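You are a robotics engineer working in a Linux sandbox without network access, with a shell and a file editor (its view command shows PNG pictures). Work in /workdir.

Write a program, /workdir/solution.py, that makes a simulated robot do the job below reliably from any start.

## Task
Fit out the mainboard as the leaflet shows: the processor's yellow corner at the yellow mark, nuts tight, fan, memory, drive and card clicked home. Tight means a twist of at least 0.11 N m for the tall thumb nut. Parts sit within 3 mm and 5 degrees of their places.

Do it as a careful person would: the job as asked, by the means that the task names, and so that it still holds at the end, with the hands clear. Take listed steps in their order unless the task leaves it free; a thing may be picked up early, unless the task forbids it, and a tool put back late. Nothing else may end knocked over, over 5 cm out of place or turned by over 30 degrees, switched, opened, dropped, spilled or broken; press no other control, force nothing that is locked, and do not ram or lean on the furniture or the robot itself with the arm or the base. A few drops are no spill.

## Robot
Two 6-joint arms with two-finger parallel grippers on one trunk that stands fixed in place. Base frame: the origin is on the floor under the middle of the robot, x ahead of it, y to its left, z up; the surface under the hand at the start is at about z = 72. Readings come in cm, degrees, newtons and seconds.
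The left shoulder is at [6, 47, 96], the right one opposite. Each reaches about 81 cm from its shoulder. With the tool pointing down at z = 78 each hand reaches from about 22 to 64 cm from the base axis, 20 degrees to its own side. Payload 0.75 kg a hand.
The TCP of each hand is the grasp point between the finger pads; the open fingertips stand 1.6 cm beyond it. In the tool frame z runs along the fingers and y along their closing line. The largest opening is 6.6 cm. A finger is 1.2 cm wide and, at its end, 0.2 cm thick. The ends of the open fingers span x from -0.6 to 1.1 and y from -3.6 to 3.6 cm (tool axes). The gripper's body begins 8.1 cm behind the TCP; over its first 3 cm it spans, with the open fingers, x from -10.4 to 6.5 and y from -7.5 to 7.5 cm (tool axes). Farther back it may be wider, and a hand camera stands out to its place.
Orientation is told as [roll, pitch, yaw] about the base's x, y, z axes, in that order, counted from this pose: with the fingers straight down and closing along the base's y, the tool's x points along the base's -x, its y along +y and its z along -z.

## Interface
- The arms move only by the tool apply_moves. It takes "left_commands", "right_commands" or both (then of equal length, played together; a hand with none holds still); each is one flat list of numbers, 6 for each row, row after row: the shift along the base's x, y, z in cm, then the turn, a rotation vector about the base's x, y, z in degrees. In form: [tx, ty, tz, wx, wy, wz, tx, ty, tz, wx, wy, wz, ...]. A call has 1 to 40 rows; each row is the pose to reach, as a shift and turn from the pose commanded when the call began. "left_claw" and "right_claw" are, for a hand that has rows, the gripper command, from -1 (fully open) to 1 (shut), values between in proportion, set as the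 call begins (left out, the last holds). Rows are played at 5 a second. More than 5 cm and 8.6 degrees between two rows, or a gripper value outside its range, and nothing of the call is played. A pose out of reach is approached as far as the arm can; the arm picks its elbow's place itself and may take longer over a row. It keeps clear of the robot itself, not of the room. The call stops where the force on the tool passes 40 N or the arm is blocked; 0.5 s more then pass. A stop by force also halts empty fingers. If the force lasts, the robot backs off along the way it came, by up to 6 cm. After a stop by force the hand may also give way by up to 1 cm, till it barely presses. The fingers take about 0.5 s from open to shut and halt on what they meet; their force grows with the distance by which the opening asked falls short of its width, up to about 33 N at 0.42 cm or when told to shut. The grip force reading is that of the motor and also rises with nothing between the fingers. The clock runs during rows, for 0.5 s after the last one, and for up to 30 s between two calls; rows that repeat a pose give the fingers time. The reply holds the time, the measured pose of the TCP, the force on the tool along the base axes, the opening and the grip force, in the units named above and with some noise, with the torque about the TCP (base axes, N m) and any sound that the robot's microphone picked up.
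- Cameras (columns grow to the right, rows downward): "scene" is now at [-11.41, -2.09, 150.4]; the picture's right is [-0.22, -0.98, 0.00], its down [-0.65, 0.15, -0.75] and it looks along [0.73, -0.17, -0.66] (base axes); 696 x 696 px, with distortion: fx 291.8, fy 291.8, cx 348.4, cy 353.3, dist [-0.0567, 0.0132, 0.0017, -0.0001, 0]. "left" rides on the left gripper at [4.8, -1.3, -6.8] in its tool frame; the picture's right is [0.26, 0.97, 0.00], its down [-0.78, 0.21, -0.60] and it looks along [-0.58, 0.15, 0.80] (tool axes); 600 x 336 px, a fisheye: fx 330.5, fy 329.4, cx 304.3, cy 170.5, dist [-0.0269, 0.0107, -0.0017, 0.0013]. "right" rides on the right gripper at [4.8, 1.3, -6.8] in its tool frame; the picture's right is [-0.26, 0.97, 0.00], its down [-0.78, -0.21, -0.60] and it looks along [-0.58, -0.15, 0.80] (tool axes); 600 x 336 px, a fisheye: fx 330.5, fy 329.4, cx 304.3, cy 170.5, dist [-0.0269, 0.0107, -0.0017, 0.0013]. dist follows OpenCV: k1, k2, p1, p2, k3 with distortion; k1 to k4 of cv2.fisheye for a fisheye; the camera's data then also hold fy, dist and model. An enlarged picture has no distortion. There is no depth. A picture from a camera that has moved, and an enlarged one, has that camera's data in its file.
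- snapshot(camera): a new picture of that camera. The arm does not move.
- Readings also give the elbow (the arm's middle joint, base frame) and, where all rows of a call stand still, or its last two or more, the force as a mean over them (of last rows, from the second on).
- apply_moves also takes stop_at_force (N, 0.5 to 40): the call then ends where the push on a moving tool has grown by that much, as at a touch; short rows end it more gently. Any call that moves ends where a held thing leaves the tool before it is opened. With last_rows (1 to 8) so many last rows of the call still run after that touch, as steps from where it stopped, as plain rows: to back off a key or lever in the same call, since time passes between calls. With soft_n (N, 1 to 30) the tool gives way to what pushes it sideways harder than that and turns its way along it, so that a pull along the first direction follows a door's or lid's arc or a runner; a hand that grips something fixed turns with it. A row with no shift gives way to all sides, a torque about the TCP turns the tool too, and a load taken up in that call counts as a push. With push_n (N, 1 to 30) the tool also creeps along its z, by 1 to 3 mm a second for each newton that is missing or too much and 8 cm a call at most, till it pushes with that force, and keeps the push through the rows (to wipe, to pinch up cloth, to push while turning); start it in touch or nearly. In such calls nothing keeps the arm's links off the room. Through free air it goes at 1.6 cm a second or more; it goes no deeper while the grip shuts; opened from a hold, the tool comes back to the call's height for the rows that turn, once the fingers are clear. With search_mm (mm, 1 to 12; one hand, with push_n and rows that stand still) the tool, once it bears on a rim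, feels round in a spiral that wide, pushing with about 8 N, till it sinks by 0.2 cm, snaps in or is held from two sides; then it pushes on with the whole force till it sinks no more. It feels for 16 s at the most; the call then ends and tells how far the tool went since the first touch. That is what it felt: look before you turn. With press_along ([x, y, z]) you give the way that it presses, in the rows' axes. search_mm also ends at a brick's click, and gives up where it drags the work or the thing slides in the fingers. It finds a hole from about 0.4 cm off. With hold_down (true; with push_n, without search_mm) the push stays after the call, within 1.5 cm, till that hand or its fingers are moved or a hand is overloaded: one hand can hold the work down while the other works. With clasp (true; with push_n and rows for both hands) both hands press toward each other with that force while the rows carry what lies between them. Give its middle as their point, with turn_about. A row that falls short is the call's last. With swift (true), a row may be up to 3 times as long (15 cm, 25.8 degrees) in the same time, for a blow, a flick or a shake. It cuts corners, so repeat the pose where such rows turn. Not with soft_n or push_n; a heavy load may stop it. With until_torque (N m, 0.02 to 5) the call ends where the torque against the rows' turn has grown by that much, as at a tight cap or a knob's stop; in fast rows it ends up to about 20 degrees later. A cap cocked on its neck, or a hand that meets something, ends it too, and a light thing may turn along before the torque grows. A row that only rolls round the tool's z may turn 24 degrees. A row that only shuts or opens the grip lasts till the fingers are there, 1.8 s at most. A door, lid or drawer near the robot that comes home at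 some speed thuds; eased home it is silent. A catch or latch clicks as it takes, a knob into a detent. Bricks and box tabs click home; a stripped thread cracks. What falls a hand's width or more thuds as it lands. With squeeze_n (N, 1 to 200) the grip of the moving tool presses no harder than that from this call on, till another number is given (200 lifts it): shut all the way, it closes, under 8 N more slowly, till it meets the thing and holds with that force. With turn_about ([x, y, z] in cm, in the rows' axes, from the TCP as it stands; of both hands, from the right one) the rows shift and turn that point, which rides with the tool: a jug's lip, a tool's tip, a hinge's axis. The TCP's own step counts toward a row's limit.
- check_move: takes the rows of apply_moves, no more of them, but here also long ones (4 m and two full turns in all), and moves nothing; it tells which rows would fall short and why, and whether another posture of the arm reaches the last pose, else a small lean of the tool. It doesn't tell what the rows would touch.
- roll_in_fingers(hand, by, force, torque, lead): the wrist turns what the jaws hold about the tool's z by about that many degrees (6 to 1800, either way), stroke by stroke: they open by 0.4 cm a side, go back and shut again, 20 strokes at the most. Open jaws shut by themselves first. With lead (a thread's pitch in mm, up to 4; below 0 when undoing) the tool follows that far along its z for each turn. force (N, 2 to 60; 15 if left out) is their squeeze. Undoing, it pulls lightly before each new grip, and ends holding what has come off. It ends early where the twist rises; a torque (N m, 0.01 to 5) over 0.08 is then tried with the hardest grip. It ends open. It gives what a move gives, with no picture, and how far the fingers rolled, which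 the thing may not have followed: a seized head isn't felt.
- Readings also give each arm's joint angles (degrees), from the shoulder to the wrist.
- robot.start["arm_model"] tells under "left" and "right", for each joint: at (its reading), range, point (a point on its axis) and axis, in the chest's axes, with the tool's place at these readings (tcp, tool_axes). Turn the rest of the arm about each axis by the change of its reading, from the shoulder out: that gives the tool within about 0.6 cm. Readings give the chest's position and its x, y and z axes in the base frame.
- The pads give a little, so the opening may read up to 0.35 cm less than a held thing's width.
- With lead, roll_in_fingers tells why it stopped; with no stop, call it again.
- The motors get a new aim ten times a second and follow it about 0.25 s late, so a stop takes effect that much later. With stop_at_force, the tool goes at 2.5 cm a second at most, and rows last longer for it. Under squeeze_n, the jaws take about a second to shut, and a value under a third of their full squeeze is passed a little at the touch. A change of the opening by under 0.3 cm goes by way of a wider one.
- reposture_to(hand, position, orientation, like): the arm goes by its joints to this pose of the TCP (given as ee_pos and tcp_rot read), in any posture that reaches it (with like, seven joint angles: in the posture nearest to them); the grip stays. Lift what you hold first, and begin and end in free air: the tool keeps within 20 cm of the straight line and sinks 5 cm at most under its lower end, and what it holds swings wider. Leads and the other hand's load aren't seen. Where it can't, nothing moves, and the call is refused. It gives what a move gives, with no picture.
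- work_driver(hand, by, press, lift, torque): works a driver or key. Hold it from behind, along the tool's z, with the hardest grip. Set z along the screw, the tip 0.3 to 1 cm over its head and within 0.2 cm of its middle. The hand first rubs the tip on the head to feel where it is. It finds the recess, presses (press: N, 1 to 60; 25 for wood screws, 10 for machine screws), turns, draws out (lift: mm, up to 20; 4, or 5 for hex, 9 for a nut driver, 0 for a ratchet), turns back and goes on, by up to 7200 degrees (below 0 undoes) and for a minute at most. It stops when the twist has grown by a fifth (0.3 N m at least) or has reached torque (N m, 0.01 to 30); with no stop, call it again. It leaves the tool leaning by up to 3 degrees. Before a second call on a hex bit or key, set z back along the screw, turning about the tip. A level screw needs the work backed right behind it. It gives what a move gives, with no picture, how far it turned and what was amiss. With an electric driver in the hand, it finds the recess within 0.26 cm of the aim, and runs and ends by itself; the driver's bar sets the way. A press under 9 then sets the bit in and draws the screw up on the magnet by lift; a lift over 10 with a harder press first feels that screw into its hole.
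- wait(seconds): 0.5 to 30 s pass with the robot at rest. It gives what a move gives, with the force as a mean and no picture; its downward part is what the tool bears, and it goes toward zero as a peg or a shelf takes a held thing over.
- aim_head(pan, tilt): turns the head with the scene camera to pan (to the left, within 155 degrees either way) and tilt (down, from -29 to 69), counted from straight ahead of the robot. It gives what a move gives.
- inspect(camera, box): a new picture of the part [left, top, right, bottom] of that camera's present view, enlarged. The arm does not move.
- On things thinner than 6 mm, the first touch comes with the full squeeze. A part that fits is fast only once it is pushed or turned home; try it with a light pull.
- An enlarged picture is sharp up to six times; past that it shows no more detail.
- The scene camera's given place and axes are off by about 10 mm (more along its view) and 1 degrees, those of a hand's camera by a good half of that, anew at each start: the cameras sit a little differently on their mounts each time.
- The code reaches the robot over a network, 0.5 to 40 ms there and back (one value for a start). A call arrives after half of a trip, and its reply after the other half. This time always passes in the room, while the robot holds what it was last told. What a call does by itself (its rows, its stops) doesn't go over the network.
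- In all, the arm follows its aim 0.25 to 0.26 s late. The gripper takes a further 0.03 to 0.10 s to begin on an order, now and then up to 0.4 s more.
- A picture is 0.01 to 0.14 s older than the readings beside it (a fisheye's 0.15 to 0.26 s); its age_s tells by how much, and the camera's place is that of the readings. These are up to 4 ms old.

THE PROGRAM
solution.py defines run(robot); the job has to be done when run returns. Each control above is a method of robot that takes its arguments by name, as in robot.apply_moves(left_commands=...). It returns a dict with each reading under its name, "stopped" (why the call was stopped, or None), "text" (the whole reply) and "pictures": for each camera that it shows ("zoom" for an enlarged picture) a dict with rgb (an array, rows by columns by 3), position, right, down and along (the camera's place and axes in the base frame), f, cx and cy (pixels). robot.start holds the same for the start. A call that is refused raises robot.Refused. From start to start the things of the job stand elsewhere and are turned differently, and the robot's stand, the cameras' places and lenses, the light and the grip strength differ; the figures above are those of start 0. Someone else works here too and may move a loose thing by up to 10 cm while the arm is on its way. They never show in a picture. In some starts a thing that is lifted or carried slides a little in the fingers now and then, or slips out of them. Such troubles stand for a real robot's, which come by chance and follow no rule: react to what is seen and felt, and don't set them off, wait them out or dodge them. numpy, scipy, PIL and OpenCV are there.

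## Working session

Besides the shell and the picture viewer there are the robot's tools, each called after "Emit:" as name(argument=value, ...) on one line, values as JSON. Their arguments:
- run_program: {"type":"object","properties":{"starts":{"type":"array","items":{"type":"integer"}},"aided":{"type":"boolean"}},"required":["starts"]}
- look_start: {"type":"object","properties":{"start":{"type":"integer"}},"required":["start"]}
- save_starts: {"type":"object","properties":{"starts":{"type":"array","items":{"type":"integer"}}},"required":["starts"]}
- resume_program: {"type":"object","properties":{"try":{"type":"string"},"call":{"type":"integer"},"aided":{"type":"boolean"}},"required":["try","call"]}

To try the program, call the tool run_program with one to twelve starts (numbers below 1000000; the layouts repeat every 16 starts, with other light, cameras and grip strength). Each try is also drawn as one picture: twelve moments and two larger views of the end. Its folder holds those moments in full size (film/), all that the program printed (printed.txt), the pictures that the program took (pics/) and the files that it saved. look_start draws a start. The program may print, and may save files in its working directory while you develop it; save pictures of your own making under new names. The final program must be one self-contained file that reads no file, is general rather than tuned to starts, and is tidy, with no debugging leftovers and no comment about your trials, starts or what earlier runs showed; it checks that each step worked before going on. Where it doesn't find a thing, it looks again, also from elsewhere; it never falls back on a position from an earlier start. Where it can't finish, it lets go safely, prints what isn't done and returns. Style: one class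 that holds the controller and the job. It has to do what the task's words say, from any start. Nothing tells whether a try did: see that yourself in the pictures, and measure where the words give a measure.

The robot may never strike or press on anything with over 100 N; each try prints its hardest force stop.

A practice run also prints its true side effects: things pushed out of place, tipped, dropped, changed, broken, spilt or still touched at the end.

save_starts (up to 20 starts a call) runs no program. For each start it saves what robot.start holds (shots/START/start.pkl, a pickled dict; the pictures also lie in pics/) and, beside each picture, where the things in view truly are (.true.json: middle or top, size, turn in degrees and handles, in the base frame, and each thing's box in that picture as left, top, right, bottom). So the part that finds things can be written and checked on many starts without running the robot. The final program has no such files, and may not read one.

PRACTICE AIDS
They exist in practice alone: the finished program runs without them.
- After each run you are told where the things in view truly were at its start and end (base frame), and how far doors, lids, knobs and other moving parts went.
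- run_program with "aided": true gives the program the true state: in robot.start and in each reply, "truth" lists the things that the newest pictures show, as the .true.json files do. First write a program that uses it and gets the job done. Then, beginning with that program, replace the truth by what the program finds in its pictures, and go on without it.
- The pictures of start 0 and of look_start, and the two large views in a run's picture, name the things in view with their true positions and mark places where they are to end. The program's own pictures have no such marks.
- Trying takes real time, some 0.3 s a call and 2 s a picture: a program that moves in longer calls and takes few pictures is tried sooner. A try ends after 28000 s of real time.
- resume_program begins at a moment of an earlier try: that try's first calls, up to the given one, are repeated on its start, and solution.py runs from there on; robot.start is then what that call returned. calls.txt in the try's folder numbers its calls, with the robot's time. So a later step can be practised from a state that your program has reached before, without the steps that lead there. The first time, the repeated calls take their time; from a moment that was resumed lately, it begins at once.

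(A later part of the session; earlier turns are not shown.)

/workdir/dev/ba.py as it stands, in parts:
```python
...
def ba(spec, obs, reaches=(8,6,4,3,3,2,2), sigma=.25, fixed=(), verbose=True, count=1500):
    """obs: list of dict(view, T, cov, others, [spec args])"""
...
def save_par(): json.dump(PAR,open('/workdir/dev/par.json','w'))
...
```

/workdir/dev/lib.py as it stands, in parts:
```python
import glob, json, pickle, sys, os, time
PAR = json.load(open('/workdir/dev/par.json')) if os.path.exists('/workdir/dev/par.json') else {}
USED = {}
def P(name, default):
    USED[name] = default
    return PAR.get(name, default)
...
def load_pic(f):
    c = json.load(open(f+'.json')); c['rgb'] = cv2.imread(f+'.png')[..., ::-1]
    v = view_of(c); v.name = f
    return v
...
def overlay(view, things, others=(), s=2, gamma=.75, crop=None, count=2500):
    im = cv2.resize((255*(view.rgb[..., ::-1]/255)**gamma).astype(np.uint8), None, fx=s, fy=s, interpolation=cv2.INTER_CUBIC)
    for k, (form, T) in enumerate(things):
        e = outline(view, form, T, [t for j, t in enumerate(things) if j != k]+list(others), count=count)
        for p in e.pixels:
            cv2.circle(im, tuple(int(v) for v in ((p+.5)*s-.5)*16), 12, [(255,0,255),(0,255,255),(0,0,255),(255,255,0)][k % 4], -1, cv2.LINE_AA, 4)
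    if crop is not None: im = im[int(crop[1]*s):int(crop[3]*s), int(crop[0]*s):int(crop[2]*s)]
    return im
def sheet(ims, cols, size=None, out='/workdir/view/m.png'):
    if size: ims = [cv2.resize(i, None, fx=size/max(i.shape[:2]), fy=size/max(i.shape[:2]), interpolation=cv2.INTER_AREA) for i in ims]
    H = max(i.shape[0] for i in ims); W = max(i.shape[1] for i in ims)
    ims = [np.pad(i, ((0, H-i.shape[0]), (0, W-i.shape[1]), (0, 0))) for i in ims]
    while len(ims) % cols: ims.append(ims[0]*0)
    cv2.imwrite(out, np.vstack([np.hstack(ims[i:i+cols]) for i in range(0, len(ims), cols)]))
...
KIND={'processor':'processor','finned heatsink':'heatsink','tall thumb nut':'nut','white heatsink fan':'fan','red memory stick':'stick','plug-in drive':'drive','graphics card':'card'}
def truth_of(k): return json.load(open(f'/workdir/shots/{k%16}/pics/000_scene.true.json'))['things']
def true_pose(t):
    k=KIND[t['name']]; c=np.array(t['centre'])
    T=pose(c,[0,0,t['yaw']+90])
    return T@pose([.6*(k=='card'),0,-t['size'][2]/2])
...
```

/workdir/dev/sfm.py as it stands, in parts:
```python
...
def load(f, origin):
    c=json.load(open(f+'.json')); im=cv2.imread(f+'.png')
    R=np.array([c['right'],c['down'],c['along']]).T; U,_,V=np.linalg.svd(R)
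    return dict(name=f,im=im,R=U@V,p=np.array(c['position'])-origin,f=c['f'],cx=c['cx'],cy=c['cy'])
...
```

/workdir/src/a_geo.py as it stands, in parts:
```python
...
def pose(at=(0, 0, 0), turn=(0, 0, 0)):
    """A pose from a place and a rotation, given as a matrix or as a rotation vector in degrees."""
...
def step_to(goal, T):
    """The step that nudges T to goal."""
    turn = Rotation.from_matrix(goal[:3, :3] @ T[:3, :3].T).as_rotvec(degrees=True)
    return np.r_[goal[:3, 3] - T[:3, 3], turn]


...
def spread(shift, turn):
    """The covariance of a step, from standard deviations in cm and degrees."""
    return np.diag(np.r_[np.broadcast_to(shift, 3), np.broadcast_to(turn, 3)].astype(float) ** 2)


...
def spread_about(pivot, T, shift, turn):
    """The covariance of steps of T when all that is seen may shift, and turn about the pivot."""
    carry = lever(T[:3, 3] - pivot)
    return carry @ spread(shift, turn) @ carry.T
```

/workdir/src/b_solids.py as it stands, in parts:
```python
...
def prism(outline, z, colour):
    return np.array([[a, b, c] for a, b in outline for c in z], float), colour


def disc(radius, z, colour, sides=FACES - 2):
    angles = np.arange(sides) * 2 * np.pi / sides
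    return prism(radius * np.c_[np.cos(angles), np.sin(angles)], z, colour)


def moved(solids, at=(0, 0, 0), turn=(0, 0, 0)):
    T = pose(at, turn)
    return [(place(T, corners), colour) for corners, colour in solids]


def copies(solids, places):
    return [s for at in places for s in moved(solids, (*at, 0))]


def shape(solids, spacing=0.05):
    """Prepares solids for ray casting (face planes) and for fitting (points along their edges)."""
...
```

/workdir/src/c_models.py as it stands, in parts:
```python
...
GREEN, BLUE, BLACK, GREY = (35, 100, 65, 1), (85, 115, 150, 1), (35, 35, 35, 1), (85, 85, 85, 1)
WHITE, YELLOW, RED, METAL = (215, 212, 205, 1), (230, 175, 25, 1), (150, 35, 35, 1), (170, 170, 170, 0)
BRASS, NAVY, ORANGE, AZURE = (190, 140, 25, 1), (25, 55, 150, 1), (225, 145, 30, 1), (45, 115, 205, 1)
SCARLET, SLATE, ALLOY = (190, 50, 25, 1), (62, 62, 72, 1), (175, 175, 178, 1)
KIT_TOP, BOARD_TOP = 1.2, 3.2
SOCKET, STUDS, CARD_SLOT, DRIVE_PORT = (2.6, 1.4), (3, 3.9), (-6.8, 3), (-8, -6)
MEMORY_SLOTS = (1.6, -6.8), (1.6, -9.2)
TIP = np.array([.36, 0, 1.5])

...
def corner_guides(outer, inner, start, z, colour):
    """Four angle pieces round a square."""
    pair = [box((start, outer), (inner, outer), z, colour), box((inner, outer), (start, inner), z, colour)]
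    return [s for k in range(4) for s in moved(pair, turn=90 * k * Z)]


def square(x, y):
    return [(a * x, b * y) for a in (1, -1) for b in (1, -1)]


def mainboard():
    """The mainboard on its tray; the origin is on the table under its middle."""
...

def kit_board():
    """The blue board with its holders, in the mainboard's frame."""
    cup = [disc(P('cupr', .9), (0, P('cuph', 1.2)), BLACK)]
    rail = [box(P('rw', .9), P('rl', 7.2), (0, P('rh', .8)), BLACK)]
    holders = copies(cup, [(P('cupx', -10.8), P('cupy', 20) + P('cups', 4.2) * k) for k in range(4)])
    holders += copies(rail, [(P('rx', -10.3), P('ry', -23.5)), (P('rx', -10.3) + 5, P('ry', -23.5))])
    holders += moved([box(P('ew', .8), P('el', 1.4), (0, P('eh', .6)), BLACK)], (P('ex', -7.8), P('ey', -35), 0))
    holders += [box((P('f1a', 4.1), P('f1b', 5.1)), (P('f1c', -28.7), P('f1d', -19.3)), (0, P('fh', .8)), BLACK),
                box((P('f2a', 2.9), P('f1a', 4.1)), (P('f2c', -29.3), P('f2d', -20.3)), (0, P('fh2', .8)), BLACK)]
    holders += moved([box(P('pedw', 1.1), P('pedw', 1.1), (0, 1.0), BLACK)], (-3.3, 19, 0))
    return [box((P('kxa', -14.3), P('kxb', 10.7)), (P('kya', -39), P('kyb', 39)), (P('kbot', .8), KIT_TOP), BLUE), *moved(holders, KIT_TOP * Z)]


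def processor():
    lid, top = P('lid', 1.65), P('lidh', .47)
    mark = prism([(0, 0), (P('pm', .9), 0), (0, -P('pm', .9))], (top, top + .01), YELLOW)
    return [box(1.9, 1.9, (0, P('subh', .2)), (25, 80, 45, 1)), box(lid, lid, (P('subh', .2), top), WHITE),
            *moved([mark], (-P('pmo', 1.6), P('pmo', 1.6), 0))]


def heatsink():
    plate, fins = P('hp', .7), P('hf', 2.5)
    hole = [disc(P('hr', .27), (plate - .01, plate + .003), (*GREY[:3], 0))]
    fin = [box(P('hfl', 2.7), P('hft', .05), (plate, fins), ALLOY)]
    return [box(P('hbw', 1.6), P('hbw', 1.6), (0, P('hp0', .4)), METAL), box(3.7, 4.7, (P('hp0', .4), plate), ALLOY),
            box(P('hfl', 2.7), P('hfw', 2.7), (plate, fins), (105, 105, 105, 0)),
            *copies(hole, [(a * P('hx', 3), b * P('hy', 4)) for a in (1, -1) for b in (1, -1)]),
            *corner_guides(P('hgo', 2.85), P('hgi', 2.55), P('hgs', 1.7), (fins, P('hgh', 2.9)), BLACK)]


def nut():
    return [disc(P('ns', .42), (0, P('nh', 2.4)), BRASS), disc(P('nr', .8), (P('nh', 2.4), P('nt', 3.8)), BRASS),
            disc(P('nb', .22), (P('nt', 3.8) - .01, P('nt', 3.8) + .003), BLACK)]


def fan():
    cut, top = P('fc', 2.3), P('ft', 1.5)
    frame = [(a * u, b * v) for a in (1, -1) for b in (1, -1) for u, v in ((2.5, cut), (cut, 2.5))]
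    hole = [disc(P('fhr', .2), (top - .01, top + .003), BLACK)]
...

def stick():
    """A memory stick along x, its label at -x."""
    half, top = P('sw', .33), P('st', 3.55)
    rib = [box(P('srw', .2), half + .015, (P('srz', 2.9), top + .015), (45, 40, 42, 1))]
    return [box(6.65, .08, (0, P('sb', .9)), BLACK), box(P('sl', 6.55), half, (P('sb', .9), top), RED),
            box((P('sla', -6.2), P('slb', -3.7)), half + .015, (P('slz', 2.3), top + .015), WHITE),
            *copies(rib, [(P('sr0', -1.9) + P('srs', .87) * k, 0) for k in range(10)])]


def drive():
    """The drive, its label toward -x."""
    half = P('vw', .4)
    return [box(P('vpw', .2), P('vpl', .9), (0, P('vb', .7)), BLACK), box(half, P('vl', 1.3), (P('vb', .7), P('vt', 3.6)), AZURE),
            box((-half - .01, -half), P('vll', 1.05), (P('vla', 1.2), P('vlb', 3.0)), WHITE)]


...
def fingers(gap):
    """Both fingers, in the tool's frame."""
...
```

View /workdir/view/m.png

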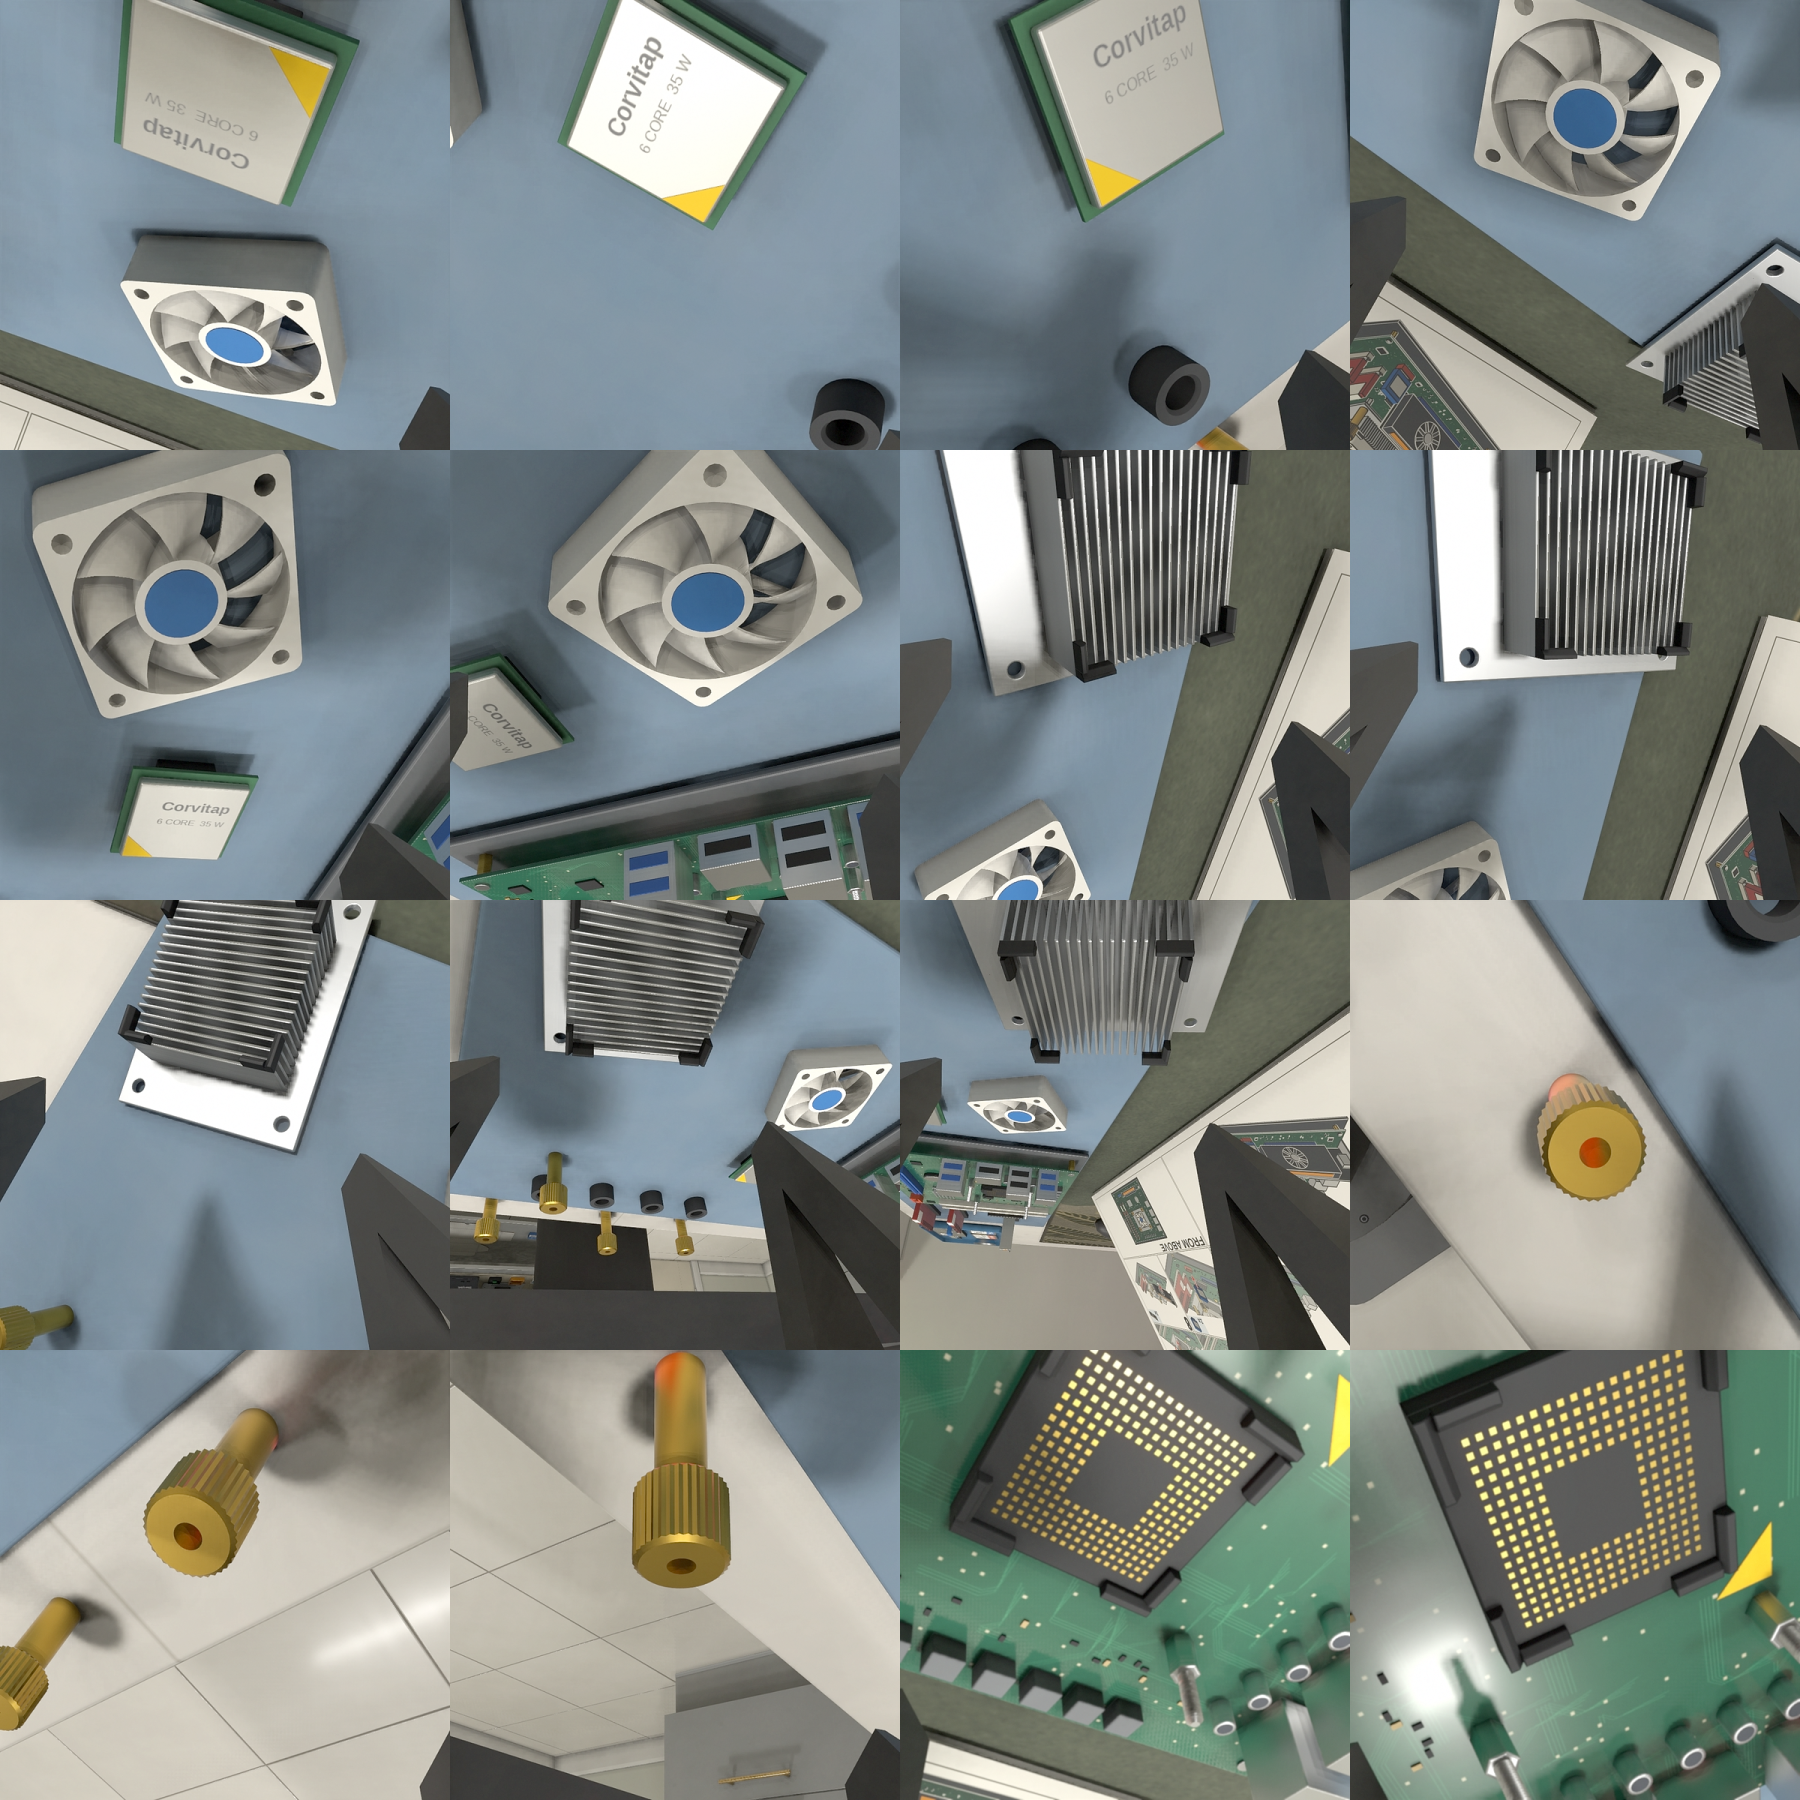

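```bash
cd /workdir; cat > dev/t12.py <<'E'
exec(open('/workdir/dev/ba.py').read())
V,TH=pickle.load(open('runs/008_start12/views.pkl','rb'))
for v in V: v.rgb=v.rgb.astype(np.float32)
bench=shape(mainboard()+kit_board()); jaws=shape(fingers(6.6)); ims=[]
FIX={'nut':['nt','nr'],'fan':['ft'],'heatsink':['hgh'],'stick':[],'card':[],'drive':['vt','vl'],'processor':[]}
for k in sys.argv[1:]:
    spec=globals()[k]; T0=[T for kk,T in TH if kk==k][0]; obs=[]
    for v in V:
        if v.target!=k: continue
        others=[(jaws,v.jaws),(bench,np.eye(4))]+[(shape(globals()[kk]()),T) for kk,T in TH if T is not T0 and np.linalg.norm(T[:3,3]-T0[:3,3])<12]
        cov=spread([.25,.25,.15],[1.2,1.2,1]); f=fit(v,shape(spec()),T0,cov,others)
        obs.append(dict(view=v,T=f.pose,prior=T0,cov=cov,others=others))
    ba(spec,obs,reaches=(12,10,8,6,4,3,3,2),fixed=FIX[k],sigma=.2)
    for o in obs[:4 if k in('heatsink','card','stick') else 3]:
        print(step_to(o['T'],T0),end=' '); ims.append(overlay(o['view'],[(shape(spec()),o['T'])],o['others'],s=1,count=400))
    print()
sheet(ims,4,450); save_par()
E
python3 dev/t12.py processor fan heatsink nut
```

```text
support [0.7  0.78 0.78]
lid 1.629, lidh 0.617, pm 0.983, subh 0.325, pmo 1.585
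[ 0.06 -0.1  -0.26  0.24 -0.81  0.12] [-0.09  0.24 -0.4  -0.52 -0.55 -0.18] [-0.1  -0.16 -0.4   0.5   1.04 -0.6 ] 
support [0.8  0.79 0.81]
fc 2.283, fhr 0.204, fr 2.358, fb 0.803, fbh 1.466, fho 2.000
[ 0.12  0.06  0.01  0.15 -0.49  0.06] [ 0.09  0.26  0.28  0.32  0.45 -0.46] [ 0.01  0.02  0.14  0.3  -0.02 -0.17] 
support [0.75 0.74 0.75 0.61 0.68]
hp 0.524, hf 2.411, hr 0.295, hfl 2.827, hft 0.050?, hbw 1.600?, hp0 0.521, hfw 2.813, hx 3.026, hy 3.931, hgo 2.823, hgi 2.558, hgs 1.761
[ 0.08 -0.1  -0.05 -0.04  0.83  0.13] [-0.01  0.02  0.06  0.09  0.83  0.21] [ 0.04  0.05  0.01 -0.2   0.23  0.14] [-0.2  -0.13 -0.37  0.81 -2.75  0.05] 
support [0.57 0.61 0.69]
ns 0.453, nh 2.552, nb 0.209
[-0.01  0.01 -0.06 -0.04 -0.03 -0.35] [ 0.07  0.15 -0.04  0.75  0.02  1.29] [-0.1  -0.01 -0.03 -0.38  0.73  0.08] 
```

View /workdir/view/m.png

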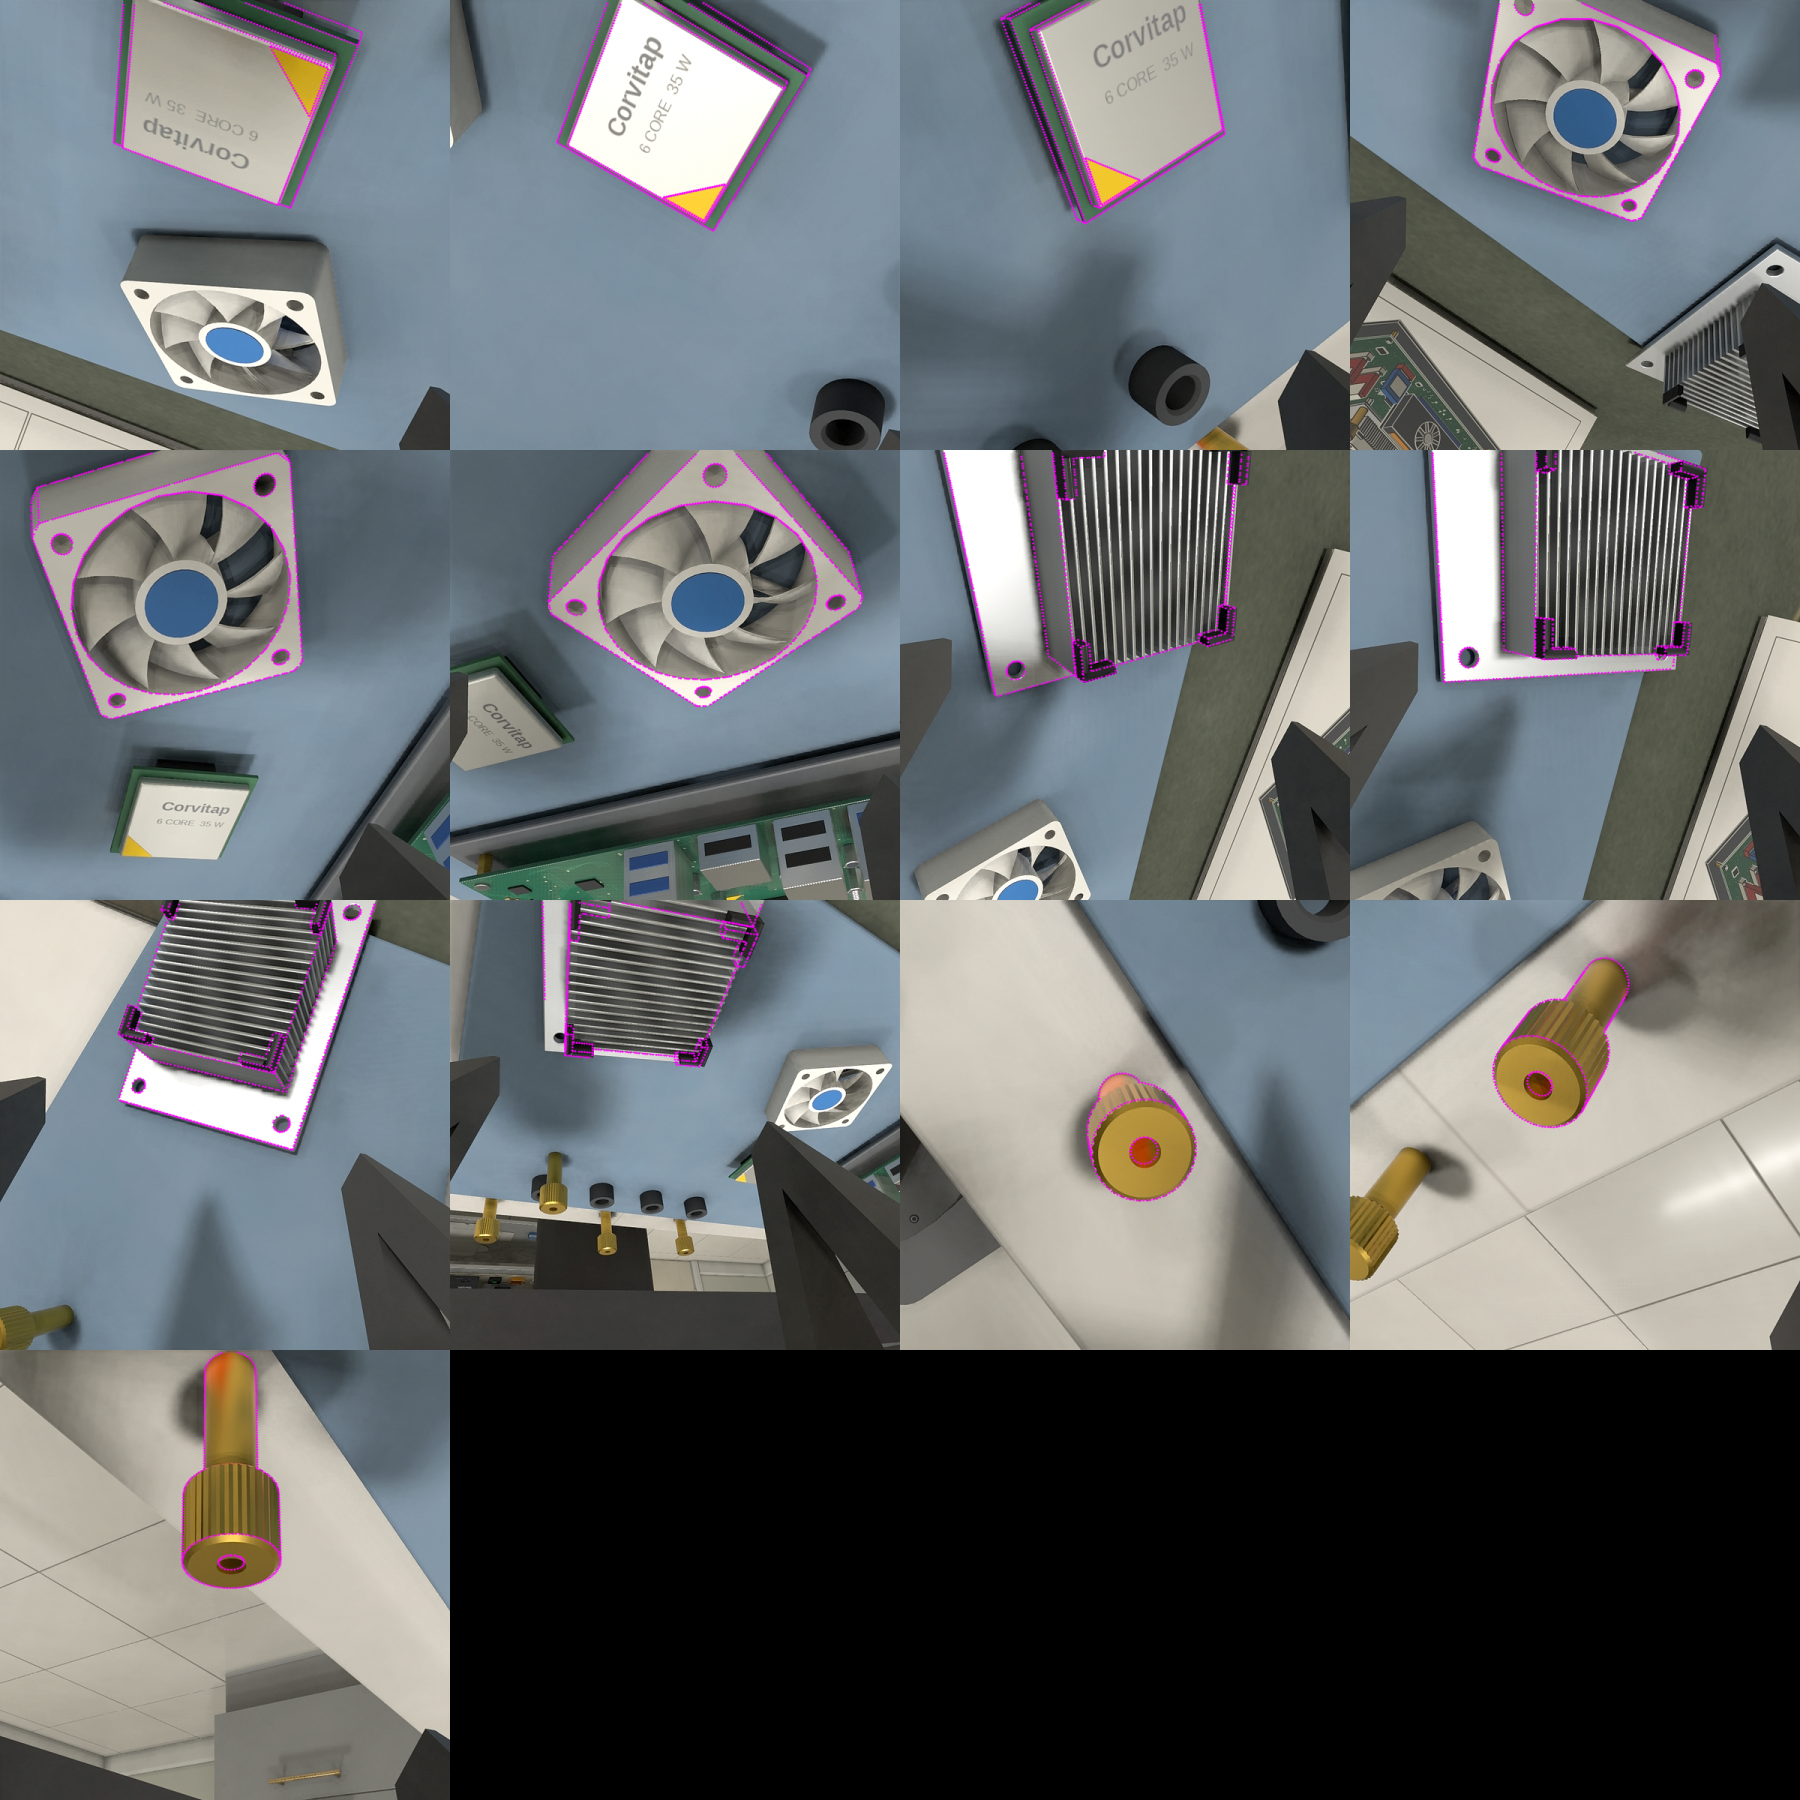

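```bash
cd /workdir; python3 - <<'E'
s=open('src/c_models.py').read()
a=s.index('def processor():'); b=s.index('def stick():')
s=s[:a]+'''def processor():
    return [box(1.9, 1.9, (0, .17), (25, 80, 45, 1)), box(1.63, 1.63, (.17, .46), WHITE),
            prism([(-1.58, 1.58), (-.6, 1.58), (-1.58, .6)], (.46, .47), YELLOW)]


def heatsink():
    plate, fins = P('hp', .45), P('hf', 2.4)
    return [box(3.7, 4.7, (0, plate), (*ALLOY[:3], 0)), box(P('hfl', 2.8), P('hfw', 2.8), (plate, fins), (105, 105, 105, 0)),
            *copies([disc(P('hr', .29), (plate - .01, plate + .003), (*GREY[:3], 0))], square(*STUDS)),
            *corner_guides(P('hgo', 2.85), P('hgi', 2.55), P('hgs', 1.7), (fins, P('hgh', 2.9)), BLACK)]


def nut():
    head = np.r_[disc(.8, (P('nh', 2.6), 3.7), BRASS, 20)[0], disc(P('nc', .7), [3.8], BRASS, 20)[0]]
    return [disc(P('ns', .45), (0, P('nh', 2.6)), BRASS), disc(.8, (P('nh', 2.6), P('nt2', 3.72)), BRASS), disc(P('nc', .71), (P('nt2', 3.72), 3.8), BRASS),
            disc(P('nb', .22), (3.79, 3.803), BLACK)]


def fan():
    frame = square(2.5, 2.28) + square(2.28, 2.5)
    return [prism(frame, (0, 1.5), WHITE), disc(2.36, (1.49, 1.502), (130, 128, 125, 0)),
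            disc(P('fb', .72), (1.49, 1.504), AZURE), *copies([disc(.2, (1.49, 1.503), BLACK)], square(2, 2))]


'''+s[b:]
s=s.replace("    head = np.r_[disc(.8, (P('nh', 2.6), 3.7), BRASS, 20)[0], disc(P('nc', .7), [3.8], BRASS, 20)[0]]\n","")
open('src/c_models.py','w').write(s)
import json; p=json.load(open('dev/par.json'))
for k in ('fb','hp','hf','sb','sl','sw','st'): p.pop(k,None)
json.dump(p,open('dev/par.json','w'))
E
python3 dev/t12.py fan heatsink nut | grep -v '^\['; python3 dev/t12.py stick card drive
```

```text
support [0.81 0.8  0.81]
fb 0.808
support [0.7  0.69 0.65 0.73 0.62]
hp 0.646, hf 2.461, hfl 2.825, hfw 2.822, hr 0.297, hgo 2.826, hgi 2.564, hgs 1.757
support [0.63 0.65 0.68]
ns 0.450, nh 2.492, nt2 3.714, nc 0.711, nb 0.241
support [0.76 0.76 0.74 0.71]
sw 0.352, st 3.627?, srw 0.195, srz 2.948?, sb 0.780?, sl 6.576?, sla -6.155?, slb -3.780, slz 2.042?, sr0 -1.973, srs 0.796
[ 0.06  0.02  0.01 -0.25 -1.94 -0.15] [ 0.05  0.03  0.03 -0.36 -1.82 -0.24] [ 0.04 -0.04 -0.09 -0.06  0.42  0.04] [ 0.08  0.01 -0.1  -0.86 -1.25  0.01] 
support [0.74 0.54 0.62 0.67 0.66]
gf -1.373, gt 6.080?, gfr 2.066, gfh 0.677, gya -7.141?, gyb 7.553?, gb 0.843?, gpt 6.405?, gca -4.500?, gcb 4.699?, gsa -7.034?, gsb 4.572?, gs0 1.238?, goa -1.130, gob -0.311, goc -6.081?, god 3.722?, gba -1.514, gbb 0.107, gbc 0.381?, gbd 7.075?, gpa -0.636, gpb 6.152?, gpc 2.817?, gpd 4.127?, gfy -1.559?, gfz 3.522?
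[ 0.08 -0.09 -0.09 -0.46 -0.8  -0.2 ] [ 0.06  0.77 -0.76  2.78  0.26  0.46] [ 0.27 -0.07 -0.11 -0.74 -2.74  0.38] [-0.13  0.23  0.1   1.51  0.72  0.67] 
support [0.67 0.55 0.59]
vw 0.405, vpw 0.200?, vpl 0.900?, vb 0.777, vll 1.088, vla 1.267, vlb 3.132
[ 0.23 -0.53 -0.7  -0.31 -0.14  0.26] [ 0.02  0.07 -0.18 -1.03  0.09  0.17] [-0.13  0.18 -0.44 -0.69 -0.96  2.71] 
```

View /workdir/view/m.png

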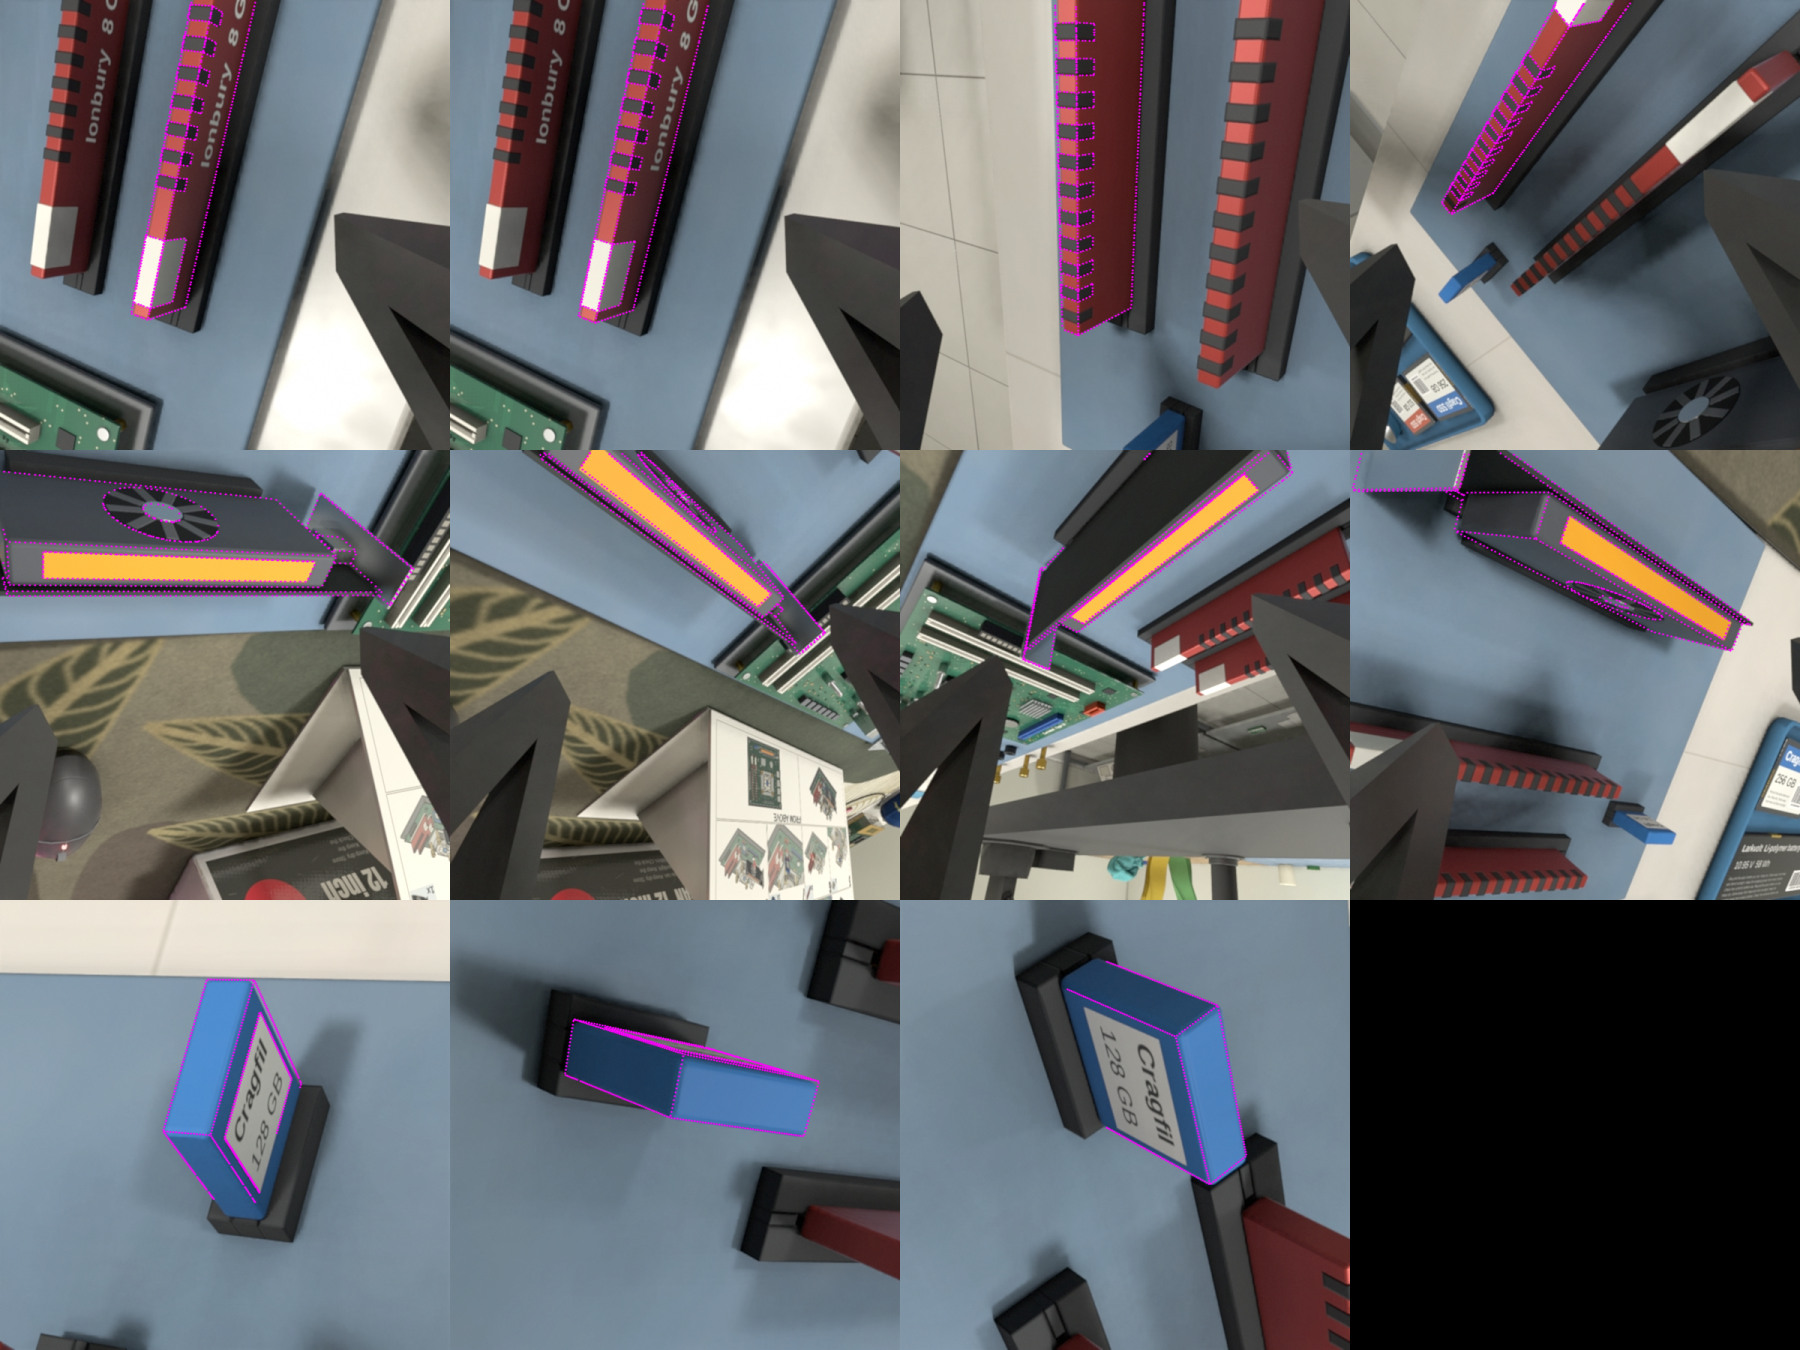

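```bash
cd /workdir; python3 - <<'E'
s=open('src/c_models.py').read()
a=s.index('def kit_board():'); b=s.index('def processor():')
s=s[:a]+'''def kit_board():
    """The blue board with its holders, in the mainboard's frame."""
    holders = copies([disc(.89, (0, 1.2), BLACK)], CUPS)
    holders += copies([box(P('rw', .7), P('rl', 7.4), (0, P('rh', .6)), BLACK)], [(P('rx', -10.3), -23.5), (P('rx', -10.3) + 5, -23.5)])
    holders += moved([box(P('ew', .75), P('el', 1.6), (0, P('eh', .6)), BLACK)], (-7.8, -35, 0))
    holders += moved([box(P('fw', .7), P('fl', 5.1), (0, P('fh', .6)), BLACK)], (P('fx', 4.2), P('fy', -24), 0))
    holders += moved([box(P('pedw', 1.1), P('pedw', 1.1), (0, 1.0), BLACK)], (-3.3, 19, 0))
    return [box((-14.3, 10.7), 39, (P('kbot', .3), KIT_TOP), BLUE), *moved(holders, KIT_TOP * Z)]


'''+s[b:]
s=s.replace("TIP = np","CUPS = [(-10.8, 20 + 4.2 * k) for k in range(4)]\nTIP = np")
s=s.replace("for k in range(10)])]","for k in range(11)])]")
s=s.replace("box((-half - .01, -half), P('vll'","box(half + .01, P('vll'")
s=s.replace("disc(P('fb', .72), (1.49, 1.504), AZURE)","disc(.8, (1.49, 1.504), AZURE)")
open('src/c_models.py','w').write(s)
import json; p=json.load(open('dev/par.json'))
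for k in 'rw rl rh rx ew el eh fw fl fh fx fy pedw kbot'.split(): p.pop(k,None)
json.dump(p,open('dev/par.json','w'))
E
cat > dev/t13.py <<'E'
exec(open('/workdir/dev/ba.py').read())
V,TH=pickle.load(open('runs/008_start12/views.pkl','rb'))
for v in V: v.rgb=v.rgb.astype(np.float32)
jaws=shape(fingers(6.6)); parts=[(shape(globals()[k]()),T) for k,T in TH]
obs=[dict(view=v,T=np.eye(4),cov=spread_about(v.pose[:3,3],np.eye(4),.25,.6),others=[(jaws,v.jaws)]+parts) for v in V if v.target in('stick','drive','card','processor','fan','nut')]
# scene zooms
board=shape(mainboard()+kit_board()); S={}
for k in (1,2,4,5,6,7,8,9,10,11,14,15):
    tr=truth_of(k); b=[t['centre'] for t in tr if t['name']=='test mainboard'][0]; B=pose([b[0],b[1],72])
    v=load_pic(f'runs/003_start{k}/pics/004_zoom'); f=fit(v,board,B,spread_about(v.pose[:3,3],B,1.,1.2)); cam=inv(f.pose)@v.pose; S[k]=cam
    print(k,round(f.support,2),step_to(B@cam,v.pose),end=' | ')
    ps=[(shape(globals()[KIND[t['name']]]()),inv(B)@true_pose(t)) for t in tr if t['name'] in KIND and t['tilt']<5]
    for n in (2,3):
        v=load_pic(f'runs/003_start{k}/pics/00{n}_zoom'); v.pose=cam
        if k in (1,4,5,9,15): obs.append(dict(view=v,T=np.eye(4),cov=spread_about(v.pose[:3,3],np.eye(4),.1,.1),others=ps))
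pickle.dump(S,open('dev/scene_poses.pkl','wb'))
ba(lambda: mainboard()+kit_board(),obs,reaches=(10,8,6,4,3,2),sigma=.3)
save_par(); board=shape(mainboard()+kit_board())
sheet([overlay(o['view'],[(board,o['T'])],o['others'],s=1,count=500) for o in [obs[i] for i in (9,13,14,16,21,22,25,26)]],4,450)
E
python3 dev/t13.py
```

```text
1 0.75 [ 0.81 -0.61 -0.53  0.51 -0.25  0.55] | 2 0.74 [-0.01 -0.73  0.55 -0.39 -0.07 -0.32] | 4 0.76 [-0.05  0.82  1.77  0.17 -0.29  0.54] | 5 0.74 [ 0.32 -0.1   0.47 -0.73 -0.65  0.01] | 6 0.82 [ 0.72  0.22 -3.19 -0.02  0.02 -0.24] | 7 0.77 [-0.29  0.33 -0.21  0.38 -0.09 -0.51] | 8 0.78 [ 1.08 -0.48 -0.82  0.6  -0.72  0.34] | 9 0.83 [-0.46  1.55  1.71  0.22 -1.28 -0.71] | 10 0.74 [ 1.56  0.63  0.55  0.04  0.42 -0.02] | 11 0.77 [ 0.79 -0.54  0.04 -0.28  0.11  1.  ] | 14 0.82 [ 0.53  0.18 -1.66  0.33 -0.91  0.36] | 15 0.76 [ 0.39  0.25  0.99  0.37 -0.82  0.24] | support [0.87 0.86 0.79 0.87 0.79 0.61 0.69 0.77 0.87 0.69 0.68 0.74 0.74 0.65 0.37 0.64 0.69 0.65 0.66 0.73 0.71 0.66 0.81 0.69 0.81 0.64 0.79 0.55 0.78 0.72 0.81]
csh 0.702, rw 0.900, rl 7.552, rh 0.656, rx -10.317, ew 0.725, el 1.446, eh 0.659, fw 0.745, fl 4.808, fh 0.686, fx 4.405, fy -24.179, pedw 1.161, kbot 1.190
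```

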